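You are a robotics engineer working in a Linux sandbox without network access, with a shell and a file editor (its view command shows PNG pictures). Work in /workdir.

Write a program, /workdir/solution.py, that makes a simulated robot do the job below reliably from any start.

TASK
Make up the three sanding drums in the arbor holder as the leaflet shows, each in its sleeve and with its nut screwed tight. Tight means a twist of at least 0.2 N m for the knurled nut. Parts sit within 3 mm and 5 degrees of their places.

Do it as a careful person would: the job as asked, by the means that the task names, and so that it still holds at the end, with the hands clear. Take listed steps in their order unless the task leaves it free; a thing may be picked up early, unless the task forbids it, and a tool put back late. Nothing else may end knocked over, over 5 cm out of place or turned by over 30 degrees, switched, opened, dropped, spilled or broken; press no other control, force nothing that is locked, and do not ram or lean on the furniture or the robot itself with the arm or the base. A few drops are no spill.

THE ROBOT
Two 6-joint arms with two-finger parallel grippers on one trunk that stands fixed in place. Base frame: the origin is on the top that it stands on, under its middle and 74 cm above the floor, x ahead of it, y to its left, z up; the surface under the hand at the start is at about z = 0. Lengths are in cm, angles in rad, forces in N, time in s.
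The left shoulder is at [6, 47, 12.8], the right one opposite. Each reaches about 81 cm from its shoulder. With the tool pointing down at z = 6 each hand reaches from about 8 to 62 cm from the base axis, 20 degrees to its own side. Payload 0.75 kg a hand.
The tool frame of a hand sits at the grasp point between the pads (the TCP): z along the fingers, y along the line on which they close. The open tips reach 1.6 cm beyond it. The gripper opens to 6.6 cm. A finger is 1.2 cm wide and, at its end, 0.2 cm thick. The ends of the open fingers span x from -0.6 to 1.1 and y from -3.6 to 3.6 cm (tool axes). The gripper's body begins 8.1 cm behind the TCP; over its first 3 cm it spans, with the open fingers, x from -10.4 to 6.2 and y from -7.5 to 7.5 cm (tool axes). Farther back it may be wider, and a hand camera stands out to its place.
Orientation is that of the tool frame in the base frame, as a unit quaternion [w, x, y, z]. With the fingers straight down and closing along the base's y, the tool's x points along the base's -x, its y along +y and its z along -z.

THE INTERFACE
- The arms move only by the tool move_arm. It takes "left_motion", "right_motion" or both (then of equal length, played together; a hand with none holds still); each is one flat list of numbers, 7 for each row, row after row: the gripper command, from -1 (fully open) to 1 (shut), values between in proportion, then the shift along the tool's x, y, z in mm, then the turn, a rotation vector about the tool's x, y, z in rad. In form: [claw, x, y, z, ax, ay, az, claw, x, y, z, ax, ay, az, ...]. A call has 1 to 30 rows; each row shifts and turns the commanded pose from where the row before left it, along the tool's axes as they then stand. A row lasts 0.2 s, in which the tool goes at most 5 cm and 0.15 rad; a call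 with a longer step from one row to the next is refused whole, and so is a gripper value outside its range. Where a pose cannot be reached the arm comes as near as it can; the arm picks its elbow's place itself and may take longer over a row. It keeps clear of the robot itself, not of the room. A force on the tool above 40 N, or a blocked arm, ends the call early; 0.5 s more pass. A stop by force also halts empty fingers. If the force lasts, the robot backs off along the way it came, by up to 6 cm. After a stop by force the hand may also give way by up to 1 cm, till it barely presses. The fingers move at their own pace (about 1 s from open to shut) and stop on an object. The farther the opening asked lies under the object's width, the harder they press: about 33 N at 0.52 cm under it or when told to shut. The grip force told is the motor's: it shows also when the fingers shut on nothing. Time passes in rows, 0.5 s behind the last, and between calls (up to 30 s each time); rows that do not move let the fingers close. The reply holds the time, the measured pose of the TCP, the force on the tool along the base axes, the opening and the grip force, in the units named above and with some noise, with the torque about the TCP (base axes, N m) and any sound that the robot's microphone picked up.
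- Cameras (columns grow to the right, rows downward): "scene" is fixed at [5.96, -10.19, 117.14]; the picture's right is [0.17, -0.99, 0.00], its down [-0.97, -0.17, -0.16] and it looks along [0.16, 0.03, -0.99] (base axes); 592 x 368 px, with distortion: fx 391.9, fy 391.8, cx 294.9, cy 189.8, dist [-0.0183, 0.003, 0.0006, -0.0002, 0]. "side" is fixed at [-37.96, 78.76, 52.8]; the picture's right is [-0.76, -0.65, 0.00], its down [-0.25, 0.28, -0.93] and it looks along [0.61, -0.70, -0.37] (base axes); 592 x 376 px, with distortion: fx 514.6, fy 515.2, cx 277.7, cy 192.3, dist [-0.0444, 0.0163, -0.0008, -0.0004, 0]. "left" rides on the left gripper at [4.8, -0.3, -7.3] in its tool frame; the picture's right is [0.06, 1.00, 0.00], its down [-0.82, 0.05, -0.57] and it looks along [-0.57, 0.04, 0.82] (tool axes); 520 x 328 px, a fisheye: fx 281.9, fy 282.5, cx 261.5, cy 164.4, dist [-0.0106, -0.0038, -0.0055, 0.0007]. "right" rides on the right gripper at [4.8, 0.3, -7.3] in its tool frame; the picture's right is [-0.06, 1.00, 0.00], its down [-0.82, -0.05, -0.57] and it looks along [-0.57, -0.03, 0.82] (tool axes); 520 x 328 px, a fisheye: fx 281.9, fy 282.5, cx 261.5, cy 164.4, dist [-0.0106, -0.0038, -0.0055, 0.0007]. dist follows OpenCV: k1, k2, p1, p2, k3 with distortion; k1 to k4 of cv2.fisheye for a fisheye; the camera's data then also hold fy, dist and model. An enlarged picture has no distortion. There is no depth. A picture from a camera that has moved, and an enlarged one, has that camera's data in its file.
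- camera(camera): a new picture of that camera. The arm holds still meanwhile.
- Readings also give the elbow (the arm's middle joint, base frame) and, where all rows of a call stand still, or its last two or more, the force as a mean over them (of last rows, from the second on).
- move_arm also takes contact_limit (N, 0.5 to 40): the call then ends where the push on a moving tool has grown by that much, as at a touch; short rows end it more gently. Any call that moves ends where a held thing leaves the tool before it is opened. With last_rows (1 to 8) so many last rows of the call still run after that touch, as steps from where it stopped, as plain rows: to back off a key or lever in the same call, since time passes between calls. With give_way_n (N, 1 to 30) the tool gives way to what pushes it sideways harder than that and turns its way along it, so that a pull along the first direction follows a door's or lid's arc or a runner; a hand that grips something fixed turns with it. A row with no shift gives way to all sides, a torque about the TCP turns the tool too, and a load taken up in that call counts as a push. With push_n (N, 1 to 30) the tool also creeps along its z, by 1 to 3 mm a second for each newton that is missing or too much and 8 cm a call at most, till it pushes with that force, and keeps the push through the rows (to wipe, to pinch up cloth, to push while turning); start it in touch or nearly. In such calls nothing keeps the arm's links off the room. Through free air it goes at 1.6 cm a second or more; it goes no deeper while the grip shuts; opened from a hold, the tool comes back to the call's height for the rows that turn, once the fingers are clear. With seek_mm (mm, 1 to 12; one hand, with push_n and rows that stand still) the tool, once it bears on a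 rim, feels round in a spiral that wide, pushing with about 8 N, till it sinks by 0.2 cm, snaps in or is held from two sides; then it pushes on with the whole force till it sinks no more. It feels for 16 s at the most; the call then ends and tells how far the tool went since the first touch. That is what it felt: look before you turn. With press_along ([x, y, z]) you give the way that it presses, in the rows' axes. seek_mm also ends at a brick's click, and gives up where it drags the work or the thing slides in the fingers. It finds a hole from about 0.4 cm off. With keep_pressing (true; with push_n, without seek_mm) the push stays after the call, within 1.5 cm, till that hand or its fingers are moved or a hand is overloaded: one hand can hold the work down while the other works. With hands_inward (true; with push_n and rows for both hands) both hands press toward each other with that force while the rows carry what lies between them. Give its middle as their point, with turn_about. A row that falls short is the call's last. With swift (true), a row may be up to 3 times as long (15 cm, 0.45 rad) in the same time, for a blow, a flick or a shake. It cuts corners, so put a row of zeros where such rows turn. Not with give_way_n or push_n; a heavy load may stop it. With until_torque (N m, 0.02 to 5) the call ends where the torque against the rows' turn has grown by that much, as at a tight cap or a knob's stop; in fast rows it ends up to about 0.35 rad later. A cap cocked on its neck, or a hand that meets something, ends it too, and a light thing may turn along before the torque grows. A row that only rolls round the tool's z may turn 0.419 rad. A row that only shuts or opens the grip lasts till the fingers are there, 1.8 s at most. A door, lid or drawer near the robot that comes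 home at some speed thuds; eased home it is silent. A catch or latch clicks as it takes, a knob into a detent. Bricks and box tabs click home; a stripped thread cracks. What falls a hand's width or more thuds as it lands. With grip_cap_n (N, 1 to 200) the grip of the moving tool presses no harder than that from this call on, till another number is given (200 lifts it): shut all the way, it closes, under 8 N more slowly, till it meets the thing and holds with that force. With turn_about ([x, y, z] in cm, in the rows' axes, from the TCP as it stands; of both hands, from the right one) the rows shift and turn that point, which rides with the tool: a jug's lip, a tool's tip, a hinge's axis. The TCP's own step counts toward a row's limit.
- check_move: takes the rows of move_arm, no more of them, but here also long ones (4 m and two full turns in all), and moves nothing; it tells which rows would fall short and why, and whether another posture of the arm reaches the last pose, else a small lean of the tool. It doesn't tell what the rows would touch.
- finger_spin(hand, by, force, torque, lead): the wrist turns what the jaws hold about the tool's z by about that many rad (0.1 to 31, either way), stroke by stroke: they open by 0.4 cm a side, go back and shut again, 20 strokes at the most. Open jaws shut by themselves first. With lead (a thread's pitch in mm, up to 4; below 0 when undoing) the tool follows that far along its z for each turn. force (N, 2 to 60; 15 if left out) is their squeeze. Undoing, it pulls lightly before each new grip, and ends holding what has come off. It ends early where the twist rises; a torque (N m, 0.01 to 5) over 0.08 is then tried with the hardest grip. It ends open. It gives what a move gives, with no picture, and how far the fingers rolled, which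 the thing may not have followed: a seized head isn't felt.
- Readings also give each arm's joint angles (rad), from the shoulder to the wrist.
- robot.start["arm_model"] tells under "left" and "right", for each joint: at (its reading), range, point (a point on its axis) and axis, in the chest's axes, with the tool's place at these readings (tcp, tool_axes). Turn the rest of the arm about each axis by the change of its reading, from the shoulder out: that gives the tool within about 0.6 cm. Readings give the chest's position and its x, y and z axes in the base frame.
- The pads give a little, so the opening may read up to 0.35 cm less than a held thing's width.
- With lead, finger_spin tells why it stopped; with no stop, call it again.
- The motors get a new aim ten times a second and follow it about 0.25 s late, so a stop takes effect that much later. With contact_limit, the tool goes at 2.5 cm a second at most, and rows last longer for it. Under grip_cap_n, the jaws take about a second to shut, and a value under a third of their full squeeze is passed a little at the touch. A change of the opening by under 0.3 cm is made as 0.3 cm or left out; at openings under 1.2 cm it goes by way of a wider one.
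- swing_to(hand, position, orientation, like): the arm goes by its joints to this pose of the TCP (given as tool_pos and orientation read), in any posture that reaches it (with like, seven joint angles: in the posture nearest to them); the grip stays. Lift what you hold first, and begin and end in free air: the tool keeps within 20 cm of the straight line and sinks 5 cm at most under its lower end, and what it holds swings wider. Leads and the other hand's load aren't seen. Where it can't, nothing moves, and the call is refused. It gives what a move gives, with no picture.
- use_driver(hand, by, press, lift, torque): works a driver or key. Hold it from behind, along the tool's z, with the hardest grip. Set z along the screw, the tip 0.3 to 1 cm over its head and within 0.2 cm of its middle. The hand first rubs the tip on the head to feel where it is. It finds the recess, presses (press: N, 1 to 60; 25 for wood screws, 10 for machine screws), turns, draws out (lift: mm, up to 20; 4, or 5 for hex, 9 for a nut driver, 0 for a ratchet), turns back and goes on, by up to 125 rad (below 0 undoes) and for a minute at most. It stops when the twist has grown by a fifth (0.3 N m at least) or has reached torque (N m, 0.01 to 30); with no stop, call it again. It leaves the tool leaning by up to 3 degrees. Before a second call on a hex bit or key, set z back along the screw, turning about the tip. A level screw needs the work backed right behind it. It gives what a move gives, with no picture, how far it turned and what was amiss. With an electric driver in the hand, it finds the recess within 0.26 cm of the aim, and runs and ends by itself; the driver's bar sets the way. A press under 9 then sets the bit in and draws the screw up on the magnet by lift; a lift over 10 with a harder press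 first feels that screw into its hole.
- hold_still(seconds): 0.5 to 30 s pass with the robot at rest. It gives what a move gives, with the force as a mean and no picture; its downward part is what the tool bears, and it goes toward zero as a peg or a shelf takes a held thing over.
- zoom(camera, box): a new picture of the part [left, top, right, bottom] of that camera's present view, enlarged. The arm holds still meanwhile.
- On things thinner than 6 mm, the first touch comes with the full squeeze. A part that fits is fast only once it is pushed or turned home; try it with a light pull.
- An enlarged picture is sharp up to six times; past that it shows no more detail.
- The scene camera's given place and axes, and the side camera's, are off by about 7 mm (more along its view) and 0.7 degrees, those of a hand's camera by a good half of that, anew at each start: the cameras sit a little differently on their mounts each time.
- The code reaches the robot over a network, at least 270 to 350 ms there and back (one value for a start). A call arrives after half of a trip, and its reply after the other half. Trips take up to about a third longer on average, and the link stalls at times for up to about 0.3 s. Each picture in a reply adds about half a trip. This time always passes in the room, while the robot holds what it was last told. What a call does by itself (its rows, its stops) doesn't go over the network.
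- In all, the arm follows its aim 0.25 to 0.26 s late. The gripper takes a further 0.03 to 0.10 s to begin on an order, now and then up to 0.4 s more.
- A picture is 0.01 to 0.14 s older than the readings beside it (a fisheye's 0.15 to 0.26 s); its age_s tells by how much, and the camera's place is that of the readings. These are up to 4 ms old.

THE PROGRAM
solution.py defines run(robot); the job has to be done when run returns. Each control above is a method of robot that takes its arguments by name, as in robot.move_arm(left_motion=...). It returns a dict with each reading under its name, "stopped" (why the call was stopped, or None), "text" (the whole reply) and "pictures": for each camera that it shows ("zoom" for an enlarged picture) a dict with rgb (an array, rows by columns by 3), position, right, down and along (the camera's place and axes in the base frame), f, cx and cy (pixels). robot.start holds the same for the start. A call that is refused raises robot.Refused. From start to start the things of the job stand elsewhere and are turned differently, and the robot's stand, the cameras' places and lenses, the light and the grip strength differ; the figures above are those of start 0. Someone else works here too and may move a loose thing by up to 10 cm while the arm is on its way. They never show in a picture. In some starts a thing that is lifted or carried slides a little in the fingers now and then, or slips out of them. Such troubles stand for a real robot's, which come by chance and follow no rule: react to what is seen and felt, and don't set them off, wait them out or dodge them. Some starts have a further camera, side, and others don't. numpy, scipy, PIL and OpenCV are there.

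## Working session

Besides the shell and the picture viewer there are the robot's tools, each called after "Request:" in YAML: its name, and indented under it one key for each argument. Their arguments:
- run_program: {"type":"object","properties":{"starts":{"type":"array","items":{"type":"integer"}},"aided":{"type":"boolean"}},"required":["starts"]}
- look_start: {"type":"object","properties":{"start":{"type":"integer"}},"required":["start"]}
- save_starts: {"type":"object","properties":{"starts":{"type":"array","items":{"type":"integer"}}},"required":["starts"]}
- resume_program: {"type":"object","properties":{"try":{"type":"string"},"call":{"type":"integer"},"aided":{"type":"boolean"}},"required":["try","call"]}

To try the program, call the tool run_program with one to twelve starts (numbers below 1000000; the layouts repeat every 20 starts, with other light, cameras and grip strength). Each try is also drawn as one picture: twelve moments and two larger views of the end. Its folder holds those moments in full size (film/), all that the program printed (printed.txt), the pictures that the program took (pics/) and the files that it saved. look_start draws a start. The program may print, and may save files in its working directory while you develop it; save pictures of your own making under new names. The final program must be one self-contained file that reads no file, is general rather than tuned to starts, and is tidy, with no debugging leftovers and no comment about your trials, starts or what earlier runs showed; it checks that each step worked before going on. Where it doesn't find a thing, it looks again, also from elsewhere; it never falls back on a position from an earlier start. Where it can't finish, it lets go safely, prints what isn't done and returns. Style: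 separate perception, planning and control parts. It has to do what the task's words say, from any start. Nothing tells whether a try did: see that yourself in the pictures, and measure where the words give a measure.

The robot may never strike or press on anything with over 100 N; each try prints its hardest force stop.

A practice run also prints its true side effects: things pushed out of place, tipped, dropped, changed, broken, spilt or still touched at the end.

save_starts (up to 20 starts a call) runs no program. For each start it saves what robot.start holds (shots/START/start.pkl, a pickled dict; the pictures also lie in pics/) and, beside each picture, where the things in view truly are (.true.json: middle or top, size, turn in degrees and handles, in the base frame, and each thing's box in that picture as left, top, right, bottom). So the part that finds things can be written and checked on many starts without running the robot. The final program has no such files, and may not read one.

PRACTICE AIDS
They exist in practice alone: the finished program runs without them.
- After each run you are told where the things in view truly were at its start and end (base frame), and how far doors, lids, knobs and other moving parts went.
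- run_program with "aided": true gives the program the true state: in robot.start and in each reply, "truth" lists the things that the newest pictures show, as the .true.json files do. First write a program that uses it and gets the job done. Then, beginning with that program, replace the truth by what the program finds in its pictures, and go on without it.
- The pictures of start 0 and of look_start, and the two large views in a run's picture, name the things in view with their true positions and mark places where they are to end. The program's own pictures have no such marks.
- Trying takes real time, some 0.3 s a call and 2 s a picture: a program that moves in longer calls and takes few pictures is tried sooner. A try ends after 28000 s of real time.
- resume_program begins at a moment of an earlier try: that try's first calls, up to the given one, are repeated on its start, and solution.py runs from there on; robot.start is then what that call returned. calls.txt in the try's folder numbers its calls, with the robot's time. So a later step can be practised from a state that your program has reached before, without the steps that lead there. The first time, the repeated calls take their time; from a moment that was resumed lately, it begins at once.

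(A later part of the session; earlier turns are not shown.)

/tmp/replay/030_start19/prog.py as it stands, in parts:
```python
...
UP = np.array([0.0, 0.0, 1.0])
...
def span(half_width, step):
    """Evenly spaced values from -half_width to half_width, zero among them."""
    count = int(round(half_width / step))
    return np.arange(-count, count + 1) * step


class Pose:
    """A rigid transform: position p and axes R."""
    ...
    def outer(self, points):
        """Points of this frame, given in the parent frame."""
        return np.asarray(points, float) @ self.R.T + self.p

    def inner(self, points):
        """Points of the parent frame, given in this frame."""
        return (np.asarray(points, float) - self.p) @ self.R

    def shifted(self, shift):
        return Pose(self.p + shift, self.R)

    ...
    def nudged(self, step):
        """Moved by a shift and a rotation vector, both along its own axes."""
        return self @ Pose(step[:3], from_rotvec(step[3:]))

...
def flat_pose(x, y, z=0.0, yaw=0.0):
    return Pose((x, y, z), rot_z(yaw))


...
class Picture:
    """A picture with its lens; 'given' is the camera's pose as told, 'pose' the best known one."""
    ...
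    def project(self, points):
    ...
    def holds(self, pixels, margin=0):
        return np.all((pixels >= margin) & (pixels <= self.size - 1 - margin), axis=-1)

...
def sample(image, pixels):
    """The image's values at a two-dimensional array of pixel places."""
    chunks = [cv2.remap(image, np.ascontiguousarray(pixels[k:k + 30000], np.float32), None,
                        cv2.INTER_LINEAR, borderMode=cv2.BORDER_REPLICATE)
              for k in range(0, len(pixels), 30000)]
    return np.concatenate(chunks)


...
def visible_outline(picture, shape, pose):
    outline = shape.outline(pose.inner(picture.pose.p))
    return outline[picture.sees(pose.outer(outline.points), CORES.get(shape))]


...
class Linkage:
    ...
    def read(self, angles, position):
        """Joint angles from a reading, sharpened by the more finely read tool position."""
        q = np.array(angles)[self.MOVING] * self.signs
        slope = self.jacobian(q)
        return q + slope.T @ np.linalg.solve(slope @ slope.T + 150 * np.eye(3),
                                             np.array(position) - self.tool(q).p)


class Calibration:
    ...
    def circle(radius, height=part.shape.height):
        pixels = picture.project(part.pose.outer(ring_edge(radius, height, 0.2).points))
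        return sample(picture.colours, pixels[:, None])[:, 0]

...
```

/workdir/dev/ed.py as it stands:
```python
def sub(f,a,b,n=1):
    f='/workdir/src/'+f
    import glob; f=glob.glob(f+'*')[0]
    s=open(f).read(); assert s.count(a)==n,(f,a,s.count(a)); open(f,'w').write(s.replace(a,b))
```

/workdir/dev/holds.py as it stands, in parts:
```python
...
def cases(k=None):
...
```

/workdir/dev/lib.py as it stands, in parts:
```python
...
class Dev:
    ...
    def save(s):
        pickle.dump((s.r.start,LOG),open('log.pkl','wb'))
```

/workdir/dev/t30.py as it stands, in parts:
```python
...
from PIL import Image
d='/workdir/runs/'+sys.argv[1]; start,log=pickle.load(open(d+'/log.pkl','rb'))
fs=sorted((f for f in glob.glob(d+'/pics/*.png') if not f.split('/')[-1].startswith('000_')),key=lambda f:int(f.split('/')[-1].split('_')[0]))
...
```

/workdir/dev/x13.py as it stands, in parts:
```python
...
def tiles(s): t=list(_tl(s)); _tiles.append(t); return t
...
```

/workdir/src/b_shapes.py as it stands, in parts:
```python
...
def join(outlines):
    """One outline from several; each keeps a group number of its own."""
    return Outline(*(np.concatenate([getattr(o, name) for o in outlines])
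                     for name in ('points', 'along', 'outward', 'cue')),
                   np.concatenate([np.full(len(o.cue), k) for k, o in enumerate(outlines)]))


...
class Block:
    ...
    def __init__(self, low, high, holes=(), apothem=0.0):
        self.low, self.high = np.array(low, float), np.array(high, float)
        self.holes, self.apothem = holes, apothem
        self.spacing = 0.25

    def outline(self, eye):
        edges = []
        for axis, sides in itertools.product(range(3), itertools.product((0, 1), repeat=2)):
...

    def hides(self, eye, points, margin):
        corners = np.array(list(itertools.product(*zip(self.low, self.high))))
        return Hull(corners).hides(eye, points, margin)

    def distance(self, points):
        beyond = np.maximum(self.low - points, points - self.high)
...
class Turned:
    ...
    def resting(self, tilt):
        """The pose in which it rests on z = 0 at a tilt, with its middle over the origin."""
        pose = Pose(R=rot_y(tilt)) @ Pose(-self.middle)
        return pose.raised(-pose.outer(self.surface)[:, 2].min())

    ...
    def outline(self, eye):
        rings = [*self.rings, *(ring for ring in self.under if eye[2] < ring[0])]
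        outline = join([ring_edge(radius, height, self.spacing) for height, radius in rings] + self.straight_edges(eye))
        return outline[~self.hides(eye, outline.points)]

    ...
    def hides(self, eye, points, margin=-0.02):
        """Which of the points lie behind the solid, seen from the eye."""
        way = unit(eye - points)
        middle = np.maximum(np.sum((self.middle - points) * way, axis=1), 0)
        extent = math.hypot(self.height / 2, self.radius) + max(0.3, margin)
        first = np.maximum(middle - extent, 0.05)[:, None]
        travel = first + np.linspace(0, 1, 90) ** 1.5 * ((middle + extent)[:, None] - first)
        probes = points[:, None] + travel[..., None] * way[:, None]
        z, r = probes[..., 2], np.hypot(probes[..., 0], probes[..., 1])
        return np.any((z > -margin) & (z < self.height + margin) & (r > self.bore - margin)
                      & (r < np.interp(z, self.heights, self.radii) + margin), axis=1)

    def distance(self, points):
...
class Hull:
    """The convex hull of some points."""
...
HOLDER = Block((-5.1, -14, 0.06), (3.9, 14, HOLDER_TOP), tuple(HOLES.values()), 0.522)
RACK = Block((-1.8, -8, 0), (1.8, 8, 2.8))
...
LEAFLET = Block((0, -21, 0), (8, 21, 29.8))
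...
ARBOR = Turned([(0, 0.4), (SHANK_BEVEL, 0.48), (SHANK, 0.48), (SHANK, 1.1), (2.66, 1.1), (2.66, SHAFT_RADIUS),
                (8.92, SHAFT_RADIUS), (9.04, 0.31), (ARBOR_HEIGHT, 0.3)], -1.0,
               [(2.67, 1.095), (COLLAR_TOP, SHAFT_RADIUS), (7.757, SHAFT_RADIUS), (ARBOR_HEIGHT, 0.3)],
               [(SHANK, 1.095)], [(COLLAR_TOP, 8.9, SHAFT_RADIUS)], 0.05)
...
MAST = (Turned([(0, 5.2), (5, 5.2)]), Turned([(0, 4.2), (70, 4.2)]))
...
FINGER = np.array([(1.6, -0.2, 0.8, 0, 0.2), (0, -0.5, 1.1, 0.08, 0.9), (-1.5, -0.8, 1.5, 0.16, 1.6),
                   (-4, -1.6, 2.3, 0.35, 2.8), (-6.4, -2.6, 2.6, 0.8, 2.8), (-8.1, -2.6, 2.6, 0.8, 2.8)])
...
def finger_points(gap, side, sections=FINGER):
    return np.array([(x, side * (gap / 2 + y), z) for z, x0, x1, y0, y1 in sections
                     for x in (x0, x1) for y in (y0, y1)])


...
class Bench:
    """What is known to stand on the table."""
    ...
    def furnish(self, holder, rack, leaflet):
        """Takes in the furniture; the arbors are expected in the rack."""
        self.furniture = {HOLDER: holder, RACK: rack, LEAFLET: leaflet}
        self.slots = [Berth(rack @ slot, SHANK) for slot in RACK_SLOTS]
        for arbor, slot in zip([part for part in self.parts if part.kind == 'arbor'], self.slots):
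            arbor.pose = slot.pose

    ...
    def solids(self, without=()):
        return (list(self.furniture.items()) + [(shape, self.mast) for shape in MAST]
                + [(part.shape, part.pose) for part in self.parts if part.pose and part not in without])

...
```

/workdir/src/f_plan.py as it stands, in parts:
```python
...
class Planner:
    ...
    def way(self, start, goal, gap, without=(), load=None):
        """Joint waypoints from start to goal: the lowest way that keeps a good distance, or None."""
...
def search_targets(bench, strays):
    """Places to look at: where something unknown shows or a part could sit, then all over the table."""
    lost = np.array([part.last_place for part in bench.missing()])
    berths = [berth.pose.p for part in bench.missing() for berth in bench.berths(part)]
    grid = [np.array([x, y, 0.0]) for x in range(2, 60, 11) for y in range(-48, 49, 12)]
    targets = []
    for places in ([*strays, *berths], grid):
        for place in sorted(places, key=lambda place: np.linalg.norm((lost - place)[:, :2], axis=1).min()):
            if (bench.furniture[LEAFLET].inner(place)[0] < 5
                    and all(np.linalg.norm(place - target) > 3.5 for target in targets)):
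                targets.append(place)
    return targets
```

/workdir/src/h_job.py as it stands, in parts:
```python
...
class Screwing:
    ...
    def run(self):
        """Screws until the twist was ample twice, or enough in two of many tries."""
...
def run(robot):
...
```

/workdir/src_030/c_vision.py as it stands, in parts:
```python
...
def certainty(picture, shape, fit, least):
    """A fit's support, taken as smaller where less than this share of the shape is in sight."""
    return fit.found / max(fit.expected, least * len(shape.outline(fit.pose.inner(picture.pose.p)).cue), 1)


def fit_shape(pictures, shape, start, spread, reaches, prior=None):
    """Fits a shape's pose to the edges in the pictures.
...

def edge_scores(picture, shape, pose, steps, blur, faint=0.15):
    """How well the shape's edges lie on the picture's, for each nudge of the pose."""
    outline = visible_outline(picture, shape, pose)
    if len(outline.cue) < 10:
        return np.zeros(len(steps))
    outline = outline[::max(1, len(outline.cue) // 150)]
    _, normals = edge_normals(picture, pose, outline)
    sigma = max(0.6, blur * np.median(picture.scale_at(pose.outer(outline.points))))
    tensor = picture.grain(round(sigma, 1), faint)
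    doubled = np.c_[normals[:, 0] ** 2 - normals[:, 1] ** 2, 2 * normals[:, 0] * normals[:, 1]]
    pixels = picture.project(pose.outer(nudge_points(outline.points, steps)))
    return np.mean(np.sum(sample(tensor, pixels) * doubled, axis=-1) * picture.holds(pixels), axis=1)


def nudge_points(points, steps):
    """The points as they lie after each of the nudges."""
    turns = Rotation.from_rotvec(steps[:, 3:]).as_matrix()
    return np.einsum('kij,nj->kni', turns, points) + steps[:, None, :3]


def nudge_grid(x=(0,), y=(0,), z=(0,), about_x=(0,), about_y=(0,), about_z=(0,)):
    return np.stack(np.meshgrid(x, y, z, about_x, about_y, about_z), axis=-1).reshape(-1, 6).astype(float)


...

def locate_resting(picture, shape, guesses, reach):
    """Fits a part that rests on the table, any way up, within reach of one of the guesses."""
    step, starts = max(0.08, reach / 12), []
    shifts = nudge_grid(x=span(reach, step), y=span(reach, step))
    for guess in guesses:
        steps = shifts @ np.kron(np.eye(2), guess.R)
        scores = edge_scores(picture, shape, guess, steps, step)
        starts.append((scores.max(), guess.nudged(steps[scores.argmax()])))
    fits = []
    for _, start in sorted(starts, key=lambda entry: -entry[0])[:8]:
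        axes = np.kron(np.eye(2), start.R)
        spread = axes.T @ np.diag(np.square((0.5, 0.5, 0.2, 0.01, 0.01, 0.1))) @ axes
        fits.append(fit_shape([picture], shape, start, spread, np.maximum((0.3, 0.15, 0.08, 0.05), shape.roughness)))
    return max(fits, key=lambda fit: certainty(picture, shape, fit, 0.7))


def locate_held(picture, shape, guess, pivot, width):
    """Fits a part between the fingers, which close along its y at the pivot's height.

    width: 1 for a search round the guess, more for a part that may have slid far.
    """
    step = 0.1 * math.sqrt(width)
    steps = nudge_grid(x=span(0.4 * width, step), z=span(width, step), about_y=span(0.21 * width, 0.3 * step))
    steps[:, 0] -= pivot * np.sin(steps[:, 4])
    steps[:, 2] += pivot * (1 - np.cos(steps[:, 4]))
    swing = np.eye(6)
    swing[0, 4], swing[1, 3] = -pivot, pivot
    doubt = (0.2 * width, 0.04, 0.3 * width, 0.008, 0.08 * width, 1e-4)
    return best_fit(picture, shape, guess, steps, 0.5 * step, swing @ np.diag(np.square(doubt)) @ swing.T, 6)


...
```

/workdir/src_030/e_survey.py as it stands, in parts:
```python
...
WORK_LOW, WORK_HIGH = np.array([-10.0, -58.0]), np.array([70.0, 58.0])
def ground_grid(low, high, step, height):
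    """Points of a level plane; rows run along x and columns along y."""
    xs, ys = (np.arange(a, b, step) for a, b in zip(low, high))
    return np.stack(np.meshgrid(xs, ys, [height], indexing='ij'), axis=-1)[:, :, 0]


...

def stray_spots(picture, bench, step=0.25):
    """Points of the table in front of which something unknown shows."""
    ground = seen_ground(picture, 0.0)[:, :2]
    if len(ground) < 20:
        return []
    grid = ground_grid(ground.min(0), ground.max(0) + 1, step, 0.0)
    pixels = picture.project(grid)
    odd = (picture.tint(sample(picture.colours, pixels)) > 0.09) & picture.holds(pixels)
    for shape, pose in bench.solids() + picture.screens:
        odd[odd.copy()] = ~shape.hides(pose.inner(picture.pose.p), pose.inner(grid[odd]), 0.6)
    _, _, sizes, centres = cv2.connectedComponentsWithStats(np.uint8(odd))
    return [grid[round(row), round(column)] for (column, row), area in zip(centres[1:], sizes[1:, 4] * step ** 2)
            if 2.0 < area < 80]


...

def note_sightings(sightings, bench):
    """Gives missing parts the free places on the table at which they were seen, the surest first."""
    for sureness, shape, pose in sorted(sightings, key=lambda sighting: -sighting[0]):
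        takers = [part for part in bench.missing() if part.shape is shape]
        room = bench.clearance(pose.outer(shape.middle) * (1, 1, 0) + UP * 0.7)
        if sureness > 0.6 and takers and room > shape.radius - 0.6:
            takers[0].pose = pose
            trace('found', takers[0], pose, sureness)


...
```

```bash
cd /workdir && cat > dev/cases.py <<'EOF'
import sys,os,glob,pickle,time
SRC=os.environ.get('SRC','src')
exec('\n'.join(open(f).read() for f in sorted(glob.glob('/workdir/'+SRC+'/*.py'))))
np.set_printoptions(precision=2,suppress=True,linewidth=200)
def trace(*a):
    if os.environ.get('V'): print(*a)
def draw(*a): pass
def P(t): return None if t is None else Pose(*t)
def pic(d):
    p=Picture(d['shot']); p.pose=P(d['pose']); p.tool=P(d['tool']); return p
FILES=sorted(glob.glob('/workdir/runs/032*/case*.pkl'),key=lambda f:(int(f.split('start')[1].split('/')[0]),f))
def load(k):
    c=pickle.load(open(FILES[k],'rb')); b=Bench(); b.furnish(*map(P,c['furniture'])); b.mast=P(c['mast'])
    for p,(size,fitted,pose) in zip(b.parts,c['parts']): p.size,p.fitted,p.pose=size,fitted,P(pose)
    c['bench'],c['part']=b,b.parts[c['part']]; c['dir']=os.path.dirname(FILES[k]); return c
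def views(c):
    out=[]
    for v in c['views']:
        p=pic(v); p.screens=[(Hull(finger_points(v['gap'],s,FINGER[:4])),p.tool) for s in (-1,1)]
        p.screens+=[(s,q) for s,q in c['bench'].solids() if s is not LEAFLET and s not in MAST and np.linalg.norm(q.p-p.pose.p)<45]; out.append(p)
    return out
def paint(p,items,size=None):
    im=np.clip(p.colours,0,255).astype(np.uint8)
    for shape,pose in items:
        o=visible_outline(p,shape,pose)
        if len(o.cue):
            for x,y in np.round(p.project(pose.outer(o.points))).astype(int): im[y:y+2,x:x+2]=(0,255,0)
    return im
def sheet(ims,cols,w,name):
    from PIL import Image
    h=int(w*0.75); S=np.zeros((h*((len(ims)+cols-1)//cols),w*cols,3),np.uint8)
    for k,(im,text) in enumerate(ims):
        s=min(w/im.shape[1],h/im.shape[0]); r=cv2.resize(im,None,fx=s,fy=s,interpolation=cv2.INTER_AREA)[:h,:w].copy()
        cv2.putText(r,text,(2,11),0,0.42,(255,255,0),1); S[k//cols*h:k//cols*h+r.shape[0],k%cols*w:k%cols*w+r.shape[1]]=r
    Image.fromarray(S).save(name)
EOF
cat > dev/t31.py <<'EOF'
exec(open('/workdir/dev/cases.py').read())
ims=[]; import collections; n=collections.Counter()
for k in range(len(FILES)):
    c=load(k); t=c['truth']
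    if not t: print(k,'no truth',c['part'],c['fell']); continue
    kind=c['part'].kind; high=t['foot_top_z'][0]>2
    st=('up' if t['tilt']<8 else 'inv' if t['tilt']>172 else 'lying' if 80<t['tilt']<100 else 'lean')+('-top' if high else '')
    n[kind,st]+=1
    if st!='up' and c['views']:
        v=c['views'][0]['shot']['rgb']; ims.append((v,'%d %s %d z%.1f'%(k,kind,t['tilt'],t['centre'][2])))
print(len(FILES),sorted(n.items())); sheet(ims,7,200,'/tmp/d.png')
EOF
python3 dev/t31.py
```

```text
13 no truth arbor [14.4  11.23  3.81]
61 no truth medium drum [33.06 19.96  2.18]
65 no truth arbor [26.58 11.36  2.3 ]
71 [(('arbor', 'lean'), 3), (('arbor', 'lying'), 5), (('arbor', 'lying-top'), 1), (('arbor', 'up'), 3), (('arbor', 'up-top'), 3), (('drum', 'lying'), 10), (('drum', 'up'), 6), (('nut', 'inv'), 3), (('nut', 'inv-top'), 1), (('nut', 'lean-top'), 1), (('nut', 'lying'), 1), (('nut', 'up'), 10), (('nut', 'up-top'), 4), (('sleeve', 'inv'), 1), (('sleeve', 'lying'), 6), (('sleeve', 'up'), 9), (('sleeve', 'up-top'), 1)]
```

View /tmp/d.png

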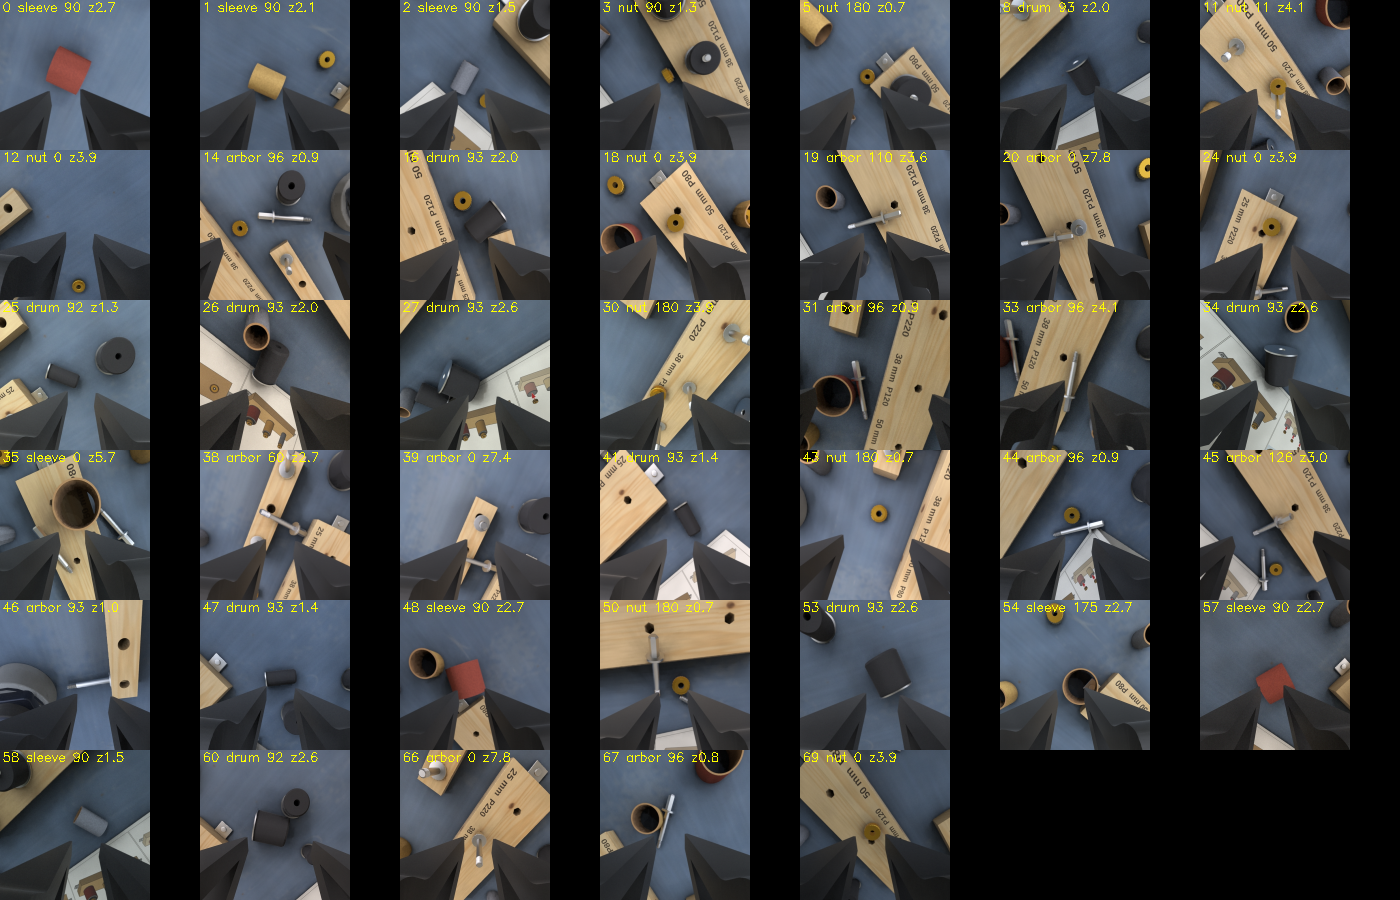

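```bash
cd /workdir && PYTHONPATH=dev python3 - <<'EOF'
from ed import sub
s=open('/workdir/src/c_vision.py').read()
a=s.index('def locate_resting'); b=s.index('def locate_held')
s=s[:a]+'''def all_ways_up(shape, step=0.17):
    """Poses of a shape at all tilts and headings, each resting on z = 0 with its middle over the origin."""
    for tilt in np.linspace(0, math.pi, 2 * round(math.pi / 2 / step) + 1):
        count = max(1, round(2 * math.pi * math.sin(tilt) / step))
        yield from (flat_pose(0, 0, 0, 2 * math.pi * k / count) @ shape.resting(tilt) for k in range(count))


def shift_scores(pictures, shape, pose, shifts, blur):
    """How well the shape's edges lie on those of all pictures, for each shift of the pose."""
    steps = shifts @ np.kron(np.eye(2), pose.R)
    scores = sum(edge_scores(picture, shape, pose, steps, blur, count=40) for picture in pictures)
    return scores.max(), pose.nudged(steps[scores.argmax()])


def locate_loose(pictures, shape, places):
    """The (certainty, pose) of a part that rests anyhow on or near one of the places, seen from several sides."""
    shifts = nudge_grid(x=span(1.8, 0.3), y=span(1.8, 0.3), z=span(0.8, 0.4))
    guesses = sorted((shift_scores(pictures, shape, stance.shifted(place), shifts, 0.2)
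                      for stance in all_ways_up(shape) for place in places), key=lambda guess: -guess[0])
    reaches = np.maximum((0.4, 0.25, 0.15, 0.1, 0.1), shape.roughness)
    found = []
    for _, guess in guesses[:24]:
        pose = fit_shape(pictures, shape, guess, (0.5, 0.5, 0.5, 0.15, 0.15, 1e-4), reaches).pose
        fits = [fit_shape([picture], shape, pose, (0.04, 0.04, 0.04, 0.01, 0.01, 1e-4),
                          np.maximum((0.1, 0.05), shape.roughness)) for picture in pictures]
        found.append((np.mean([certainty(picture, shape, fit, 0.6) for picture, fit in zip(pictures, fits)]), pose))
    trace('   loose', np.array([f[0] for f in found]), np.array([g[0] for g in guesses[:24]]))
    return max(found, key=lambda entry: entry[0])


'''+s[a:]
open('/workdir/src/c_vision.py','w').write(s)
sub('c_','def edge_scores(picture, shape, pose, steps, blur, faint=0.15):','def edge_scores(picture, shape, pose, steps, blur, faint=0.15, count=150):')
sub('c_','len(outline.cue) // 150','len(outline.cue) // count')
sub('b_','''        self.spacing = 0.25

''','''        self.spacing = 0.25
        self.hides = Hull(np.array(list(itertools.product(*zip(low, high))))).hides

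''')
sub('b_','''    def hides(self, eye, points, margin):
        corners = np.array(list(itertools.product(*zip(self.low, self.high))))
        return Hull(corners).hides(eye, points, margin)

''','')
EOF
cat > dev/t32.py <<'EOF'
exec(open('/workdir/dev/cases.py').read())
cv2.setNumThreads(1)
ks=eval(sys.argv[1]); res={}
for k in ks:
    if k>=len(FILES): break
    c=load(k); t=c['truth']
    if not t or len(c['views'])<2: continue
    vs=views(c); part=c['part']; t0=time.process_time()
    s,pose=locate_loose(vs,part.shape,[c['target']*(1,1,0)+UP*z for z in (0.5,2.6)])
    m=pose.outer(part.shape.middle); tilt=math.degrees(pose.tilt); tt=t['tilt']
    if part.kind=='sleeve': tilt,tt=min(tilt,180-tilt),min(tt,180-tt)
    bad=abs(tilt-tt)>6 or abs(m[2]-t['centre'][2])>0.5 or np.linalg.norm(m[:2]-t['centre'][:2])>2
    print(k,part.kind,'%.2f'%s,'tilt %.0f/%d'%(tilt,tt),'d',m-t['centre'],'%.0fs'%(time.process_time()-t0),'BAD'*bool(bad),flush=True)
    pickle.dump((s,pose.p,pose.R),open('/tmp/loose_%d.pkl'%k,'wb'))
EOF
export OMP_NUM_THREADS=1 OPENBLAS_NUM_THREADS=1; (timeout 570 python3 dev/t32.py "[0,2,3,5,8,14,19,20,26]" > /tmp/a.txt & timeout 570 python3 dev/t32.py "[11,18,30,31,33,38,45,46,27]" > /tmp/b.txt; wait); cat /tmp/a.txt /tmp/b.txt
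```

```text
0 sleeve 0.94 tilt 90/90 d [ 1.54 -0.51  0.01] 34s 
2 sleeve 0.91 tilt 90/90 d [ 1.43 -0.6  -0.04] 38s 
3 nut 0.77 tilt 90/90 d [ 1.44 -0.68  0.01] 48s 
5 nut 0.75 tilt 178/180 d [ 1.41 -0.6   0.03] 48s 
8 drum 0.76 tilt 93/93 d [0.48 0.58 0.03] 56s 
14 arbor 0.78 tilt 97/96 d [-0.99 -0.72  0.11] 59s 
19 arbor 0.76 tilt 111/110 d [-0.38 -0.01 -0.03] 62s 
20 arbor 0.93 tilt 0/0 d [-0.34 -0.01  0.06] 58s 
11 nut 0.91 tilt 14/11 d [0.36 0.68 0.01] 36s 
18 nut 0.78 tilt 3/0 d [-0.82 -0.64  0.07] 34s 
30 nut 0.42 tilt 127/180 d [-2.   -1.13 -0.93] 39s BAD
31 arbor 0.62 tilt 101/96 d [-0.65 -1.14  0.29] 66s 
33 arbor 0.53 tilt 90/96 d [-0.52 -1.54  0.1 ] 62s BAD
38 arbor 0.75 tilt 60/60 d [ 0.77  1.27 -0.04] 53s 
45 arbor 0.76 tilt 126/126 d [ 1.06  0.21 -0.07] 60s 
46 arbor 0.67 tilt 92/93 d [1.19 0.25 0.02] 52s 
```

```bash
cd /workdir && cat > dev/t33.py <<'EOF'
exec(open('/workdir/dev/cases.py').read())
ims=[]
for k in eval(sys.argv[1]):
    c=load(k); s,p,R=pickle.load(open('/tmp/loose_%d.pkl'%k,'rb'))
    for v in views(c): ims.append((paint(v,[(c['part'].shape,Pose(p,R))]),'%d %.2f'%(k,s)))
sheet(ims,3,400,'/tmp/d.png')
EOF
python3 dev/t33.py "[30,31,33]"; cat > /tmp/prof.py <<'EOF'
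exec(open('/workdir/dev/cases.py').read())
import cProfile,pstats
c=load(14); vs=views(c)
cProfile.run("locate_loose(vs,ARBOR,[c['target']*(1,1,0)])",'/tmp/p'); pstats.Stats('/tmp/p').sort_stats('tottime').print_stats(8)
EOF
python3 /tmp/prof.py | tail -14 | cut -c1-140
```

```text
   Ordered by: internal time
   List reduced from 236 to 8 due to restriction <8>

   ncalls  tottime  percall  cumtime  percall filename:lineno(function)
    18393   19.947    0.001   24.133    0.001 <string>:258(hides)
   110583    3.514    0.000    3.514    0.000 {method 'reduce' of 'numpy.ufunc' objects}
    18393    2.631    0.000    2.631    0.000 {built-in method numpy._core._multiarray_umath.interp}
     1269    2.443    0.002    2.443    0.002 {built-in method numpy._core._multiarray_umath.c_einsum}
    22473    0.908    0.000    1.561    0.000 <string>:527(project)
    24669    0.719    0.000    0.725    0.000 <string>:75(outer)
    72654    0.696    0.000    0.717    0.000 <string>:79(inner)
     2781    0.562    0.000    0.562    0.000 {remap}
```

View /tmp/d.png

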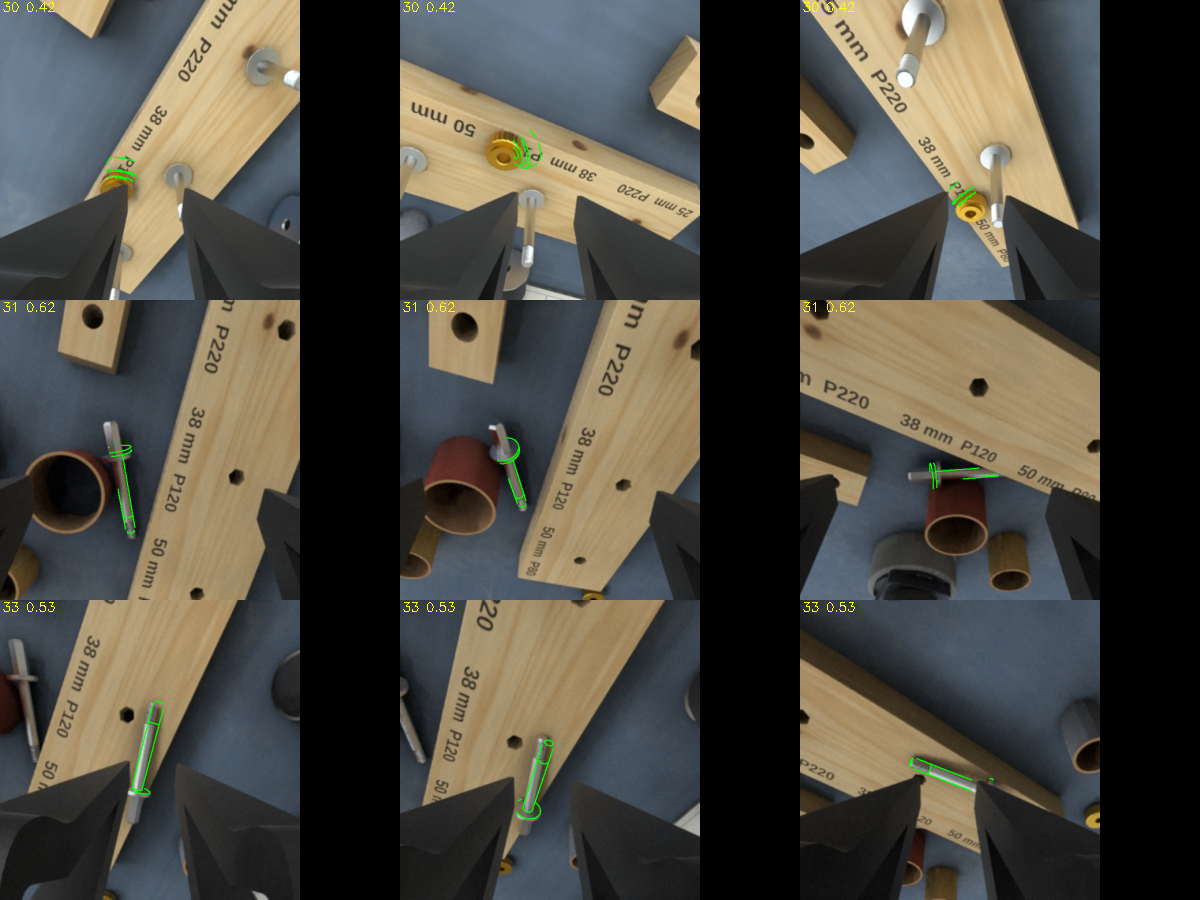

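```bash
cd /workdir && PYTHONPATH=dev python3 - <<'EOF'
from ed import sub
sub('b_','''        first = np.maximum(middle - extent, 0.05)[:, None]
        travel = first + np.linspace(0, 1, 90) ** 1.5 * ((middle + extent)[:, None] - first)
        probes = points[:, None] + travel[..., None] * way[:, None]
        z, r = probes[..., 2], np.hypot(probes[..., 0], probes[..., 1])
        return np.any((z > -margin) & (z < self.height + margin) & (r > self.bore - margin)
                      & (r < np.interp(z, self.heights, self.radii) + margin), axis=1)
''','''        near = np.linalg.norm(points + middle[:, None] * way - self.middle, axis=1) < extent + margin
        if near.any():
            first, last = np.maximum(middle[near, None] - extent, 0.05), middle[near, None] + extent
            travel = first + np.linspace(0, 1, 90) ** 1.5 * (last - first)
            probes = points[near, None] + travel[..., None] * way[near, None]
            z, r = probes[..., 2], np.hypot(probes[..., 0], probes[..., 1])
            near[near.copy()] = np.any((z > -margin) & (z < self.height + margin) & (r > self.bore - margin)
                                       & (r < np.interp(z, self.heights, self.radii) + margin), axis=1)
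        return near
''')
sub('c_','''    return np.einsum('kij,nj->kni', turns, points) + steps[:, None, :3]
''','''    return points @ turns.transpose(0, 2, 1) + steps[:, None, :3]
''')
s=open('/workdir/src/e_survey.py').read()
a=s.index('def stray_spots'); b=s.index('def note_sightings')
s=s[:a]+'''def changed_spots(before, after, bench, step=0.25):
    """Points, 2 cm over the table, at which something unknown has turned up between two sets of tiles."""
    def contrast(picture, colours):
        shades = np.log(picture.colours + 25) - np.log(colours + 25)
        return np.abs(cv2.GaussianBlur(shades - np.median(shades, axis=(0, 1)), (0, 0), 1.2)).max(axis=-1)

    grid = ground_grid(WORK_LOW, WORK_HIGH, step, 2.0)
    new = np.zeros(grid.shape[:2], bool)
    for old, picture in zip(before, after):
        surroundings = cv2.medianBlur(np.uint8(picture.colours), 151).astype(np.float32)
        pixels = picture.project(grid)
        novelty = np.minimum(contrast(picture, old.colours), contrast(picture, surroundings))
        new |= (sample(novelty, pixels) > 0.2) & picture.holds(pixels)
    known = [(shape, pose) for shape, pose in bench.solids() if shape not in (HOLDER, RACK)]
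    for shape, pose in known + [(ARBOR, slot.pose) for slot in bench.slots]:
        new[new.copy()] = ~shape.hides(pose.inner(after[0].pose.p), pose.inner(grid[new]), 0.5)
    _, labels = cv2.connectedComponents(cv2.dilate(np.uint8(new), np.ones((3, 3))))
    blobs = [grid[new & (labels == label)] for label in range(1, labels.max() + 1)]
    trace('blobs', [(*blob.mean(0)[:2].round(), len(blob) * step ** 2) for blob in blobs if len(blob) > 8])
    return [blob.mean(axis=0) for blob in blobs if 1.0 < len(blob) * step ** 2 < 90]


'''+s[b:]
open('/workdir/src/e_survey.py','w').write(s)
EOF
cat > dev/t34.py <<'EOF'
exec(open('/workdir/dev/cases.py').read())
last=None
for k in eval(sys.argv[1]):
    c=load(k); t=c['truth']
    ref=[pic(d) for d in pickle.load(open(c['dir']+'/ref.pkl','rb'))]; now=[pic(d) for d in c['tiles']]
    spots=changed_spots(ref,now,c['bench'])
    if not t: print(k,'none',np.array(spots).round()[:,:2].tolist()); continue
    m=np.array(t['centre']); eye=now[0].pose.p; m=m+(m-eye)*(m[2]-2)/(eye[2]-m[2])
    spots.sort(key=lambda s:np.linalg.norm((s-c['fell'])[:2])); d=[np.linalg.norm((s-m)[:2]) for s in spots]+[99]
    j=int(np.argmin(d)); print('%d:%s %d/%d %.1f'%(k,c['part'].kind[0],j,len(spots),d[j]),end=' | ',flush=True)
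EOF
export OMP_NUM_THREADS=1 OPENBLAS_NUM_THREADS=1; time (timeout 570 python3 dev/t34.py "range(36)" > /tmp/a.txt & timeout 570 python3 dev/t34.py "range(36,71)" > /tmp/b.txt; wait); cat /tmp/a.txt /tmp/b.txt
```

```text
0:s 0/4 1.9 | 1:s 0/6 2.0 | 2:s 0/8 2.1 | 3:n 0/8 2.5 | 4:n 0/8 26.4 | 5:n 0/8 1.0 | 6:d 0/1 0.6 | 7:d 0/1 2.5 | 8:d 0/2 1.2 | 9:s 0/5 1.1 | 10:s 0/7 1.4 | 11:n 0/8 0.4 | 12:n 1/9 11.8 | 36:n 0/5 1.7 | 37:n 0/6 1.9 | 38:a 0/1 2.1 | 39:a 1/2 1.5 | 40:a 0/1 6.8 | 41:d 0/2 1.0 | 42:n 0/2 44.4 | 43:n 0/2 14.3 | 44:a 0/1 1.4 | 45:a 0/2 1.1 | 46:a 0/4 0.3 | 47:d 0/4 1.4 | 48:s 0/6 2.1 | 49:n 0/7 1.0 | 50:n 0/7 2.3 | 51:d 0/0 99.0 | 52:d 0/0 99.0 | 53:d 2/3 1.6 | 54:s 0/4 1.8 | 55:n 0/6 9.5 | 56:s 0/3 2.8 | 57:s 0/3 2.9 | 58:s 0/5 2.7 | 59:n 0/6 2.9 | 60:d 1/3 0.7 | 61 none [[31.0, 13.0], [41.0, 16.0], [45.0, -5.0]]
62:s 0/5 1.3 | 63:s 0/4 1.0 | 64:n 0/5 1.0 | Traceback (most recent call last):
  File "/workdir/dev/t34.py", line 7, in <module>
    if not t: print(k,'none',np.array(spots).round()[:,:2].tolist()); continue
                             ~~~~~~~~~~~~~~~~~~~~~~~^^^^^^
IndexError: too many indices for array: array is 1-dimensional, but 2 were indexed
Traceback (most recent call last):
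  File "/workdir/dev/t34.py", line 7, in <module>
    if not t: print(k,'none',np.array(spots).round()[:,:2].tolist()); continue
                             ~~~~~~~~~~~~~~~~~~~~~~~^^^^^^
IndexError: too many indices for array: array is 1-dimensional, but 2 were indexed

real	0m34.008s
user	0m35.774s
sys	0m0.964s
```

```bash
cd /workdir && cat >> dev/cases.py <<'EOF'
def offset(c):
    start,log=pickle.load(open(c['dir']+'/log.pkl','rb'))
    ts=[np.array(t['centre'][:2]) for t in start['truth'] if t['name'].split()[-1] in ('drum','sleeve','nut')]
    d=[min((p.pose.p[:2]-t for t in ts),key=np.linalg.norm) for p in c['bench'].parts if p.pose and not p.fitted and p.kind!='arbor']
    return np.r_[np.median([x for x in d if np.linalg.norm(x)<2.5] or [(0,0)],axis=0),0]
EOF
sed -i "s/m=np.array(t\['centre'\]);/m=np.array(t['centre'])+offset(c);/; s/print(k,'none'.*; continue/continue/; s/print('%d:%s %d\/%d %.1f'%(k,c\['part'\].kind\[0\],j,len(spots),d\[j\])/print('%d:%s %d\/%d %.1f%s'%(k,c['part'].kind[0],j,len(spots),d[j],' (fell %.1f)'%np.linalg.norm((m-c['fell'])[:2]) if d[j]>1.5 else '')/" dev/t34.py
export OMP_NUM_THREADS=1 OPENBLAS_NUM_THREADS=1; (timeout 570 python3 dev/t34.py "range(36)" > /tmp/a.txt & timeout 570 python3 dev/t34.py "range(36,71)" > /tmp/b.txt; wait); cat /tmp/a.txt /tmp/b.txt
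```

```text
0:s 0/4 0.4 | 1:s 0/6 0.4 | 2:s 0/8 0.5 | 3:n 0/8 2.4 (fell 5.4) | 4:n 0/8 24.7 (fell 0.2) | 5:n 0/8 0.9 | 6:d 0/1 0.2 | 7:d 0/1 2.4 (fell 0.3) | 8:d 0/2 0.7 | 9:s 0/5 0.4 | 10:s 0/7 0.8 | 11:n 0/8 0.3 | 12:n 1/9 12.1 (fell 15.1) | 14:a 0/0 99.0 (fell 13.0) | 15:a 0/0 99.0 (fell 3.2) | 16:d 0/1 1.6 (fell 4.4) | 17:s 0/2 4.8 (fell 6.5) | 18:n 0/2 15.3 (fell 2.2) | 19:a 0/1 0.9 | 20:a 0/2 1.8 (fell 3.1) | 21:d 0/3 1.4 | 22:s 0/1 1.8 (fell 5.6) | 23:n 0/1 19.4 (fell 4.3) | 24:n 0/2 0.2 | 25:d 0/1 3.0 (fell 13.6) | 26:d 0/3 2.8 (fell 9.7) | 27:d 0/5 2.0 (fell 11.2) | 28:s 0/6 2.9 (fell 5.4) | 29:s 0/5 0.3 | 30:n 0/8 1.9 (fell 3.3) | 31:a 0/2 2.5 (fell 7.5) | 32:a 0/2 15.5 (fell 1.1) | 33:a 0/3 0.3 | 34:d 1/4 0.8 | 35:s 0/3 1.3 | 36:n 0/5 0.1 | 37:n 0/6 0.3 | 38:a 0/1 1.3 | 39:a 1/2 0.6 | 40:a 0/1 5.3 (fell 1.1) | 41:d 0/2 0.5 | 42:n 0/2 43.3 (fell 0.5) | 43:n 0/2 12.8 (fell 4.6) | 44:a 0/1 0.4 | 45:a 0/2 0.2 | 46:a 0/4 1.2 | 47:d 0/4 0.4 | 48:s 0/6 1.1 | 49:n 0/7 0.1 | 50:n 0/7 1.4 | 51:d 0/0 99.0 (fell 1.5) | 52:d 0/0 99.0 (fell 1.7) | 53:d 2/3 1.4 | 54:s 0/4 0.3 | 55:n 0/6 8.2 (fell 4.0) | 56:s 0/3 2.8 (fell 2.8) | 57:s 0/3 3.1 (fell 11.4) | 58:s 0/5 2.9 (fell 10.8) | 59:n 0/6 3.0 (fell 3.3) | 60:d 1/3 0.4 | 62:s 0/5 1.5 | 63:s 0/4 0.4 | 64:n 0/5 0.6 | 66:a 0/1 0.8 | 67:a 0/2 2.4 (fell 13.2) | 68:d 1/5 1.6 (fell 5.8) | 69:n 0/3 0.2 | 70:n 0/4 0.0 | 
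```

```bash
cd /workdir && cat > dev/t35.py <<'EOF'
exec(open('/workdir/dev/cases.py').read())
ims=[]
for k in eval(sys.argv[1]):
    c=load(k); t=c['truth']
    ref=[pic(d) for d in pickle.load(open(c['dir']+'/ref.pkl','rb'))]; now=[pic(d) for d in c['tiles']]
    m=np.array(t['centre'])+offset(c); spots=changed_spots(ref,now,c['bench'])
    j=int(np.argmin([np.abs((p.project(m)-p.size/2)/p.size).max() for p in now])); A,B=ref[j],now[j]
    g=ground_grid(m[:2]-8,m[:2]+8,0.08,2.0); px=B.project(g)
    def con(col):
        s=np.log(B.colours+25)-np.log(col+25); return np.abs(cv2.GaussianBlur(s-np.median(s,axis=(0,1)),(0,0),1.2)).max(-1)
    a,b=sample(con(A.colours),px),sample(con(cv2.medianBlur(np.uint8(B.colours),151).astype(np.float32)),px)
    im=np.uint8(sample(B.colours,px))
    for s in spots: cv2.circle(im,tuple(int(v) for v in ((s[:2]-m[:2]+8)/0.08)[::-1]),3,(255,0,0),-1)
    ims+=[(np.hstack([im,np.uint8(np.clip(np.dstack([a,b,0*a])*600,0,255))]),'%d %s'%(k,c['part']))]
from PIL import Image
S=[cv2.putText(i.copy(),t,(2,12),0,0.45,(255,255,255),1)[:200,:400] for i,t in ims]
S=[np.pad(s,((0,200-s.shape[0]),(0,400-s.shape[1]),(0,0))) for s in S]
Image.fromarray(np.vstack([np.hstack(S[i:i+3]) for i in range(0,len(S),3)])).save('/tmp/d.png')
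EOF
python3 dev/t35.py "[14,18,23,43,55,17,25,26,57,3,31,67]"
```

```text
(no output)
```

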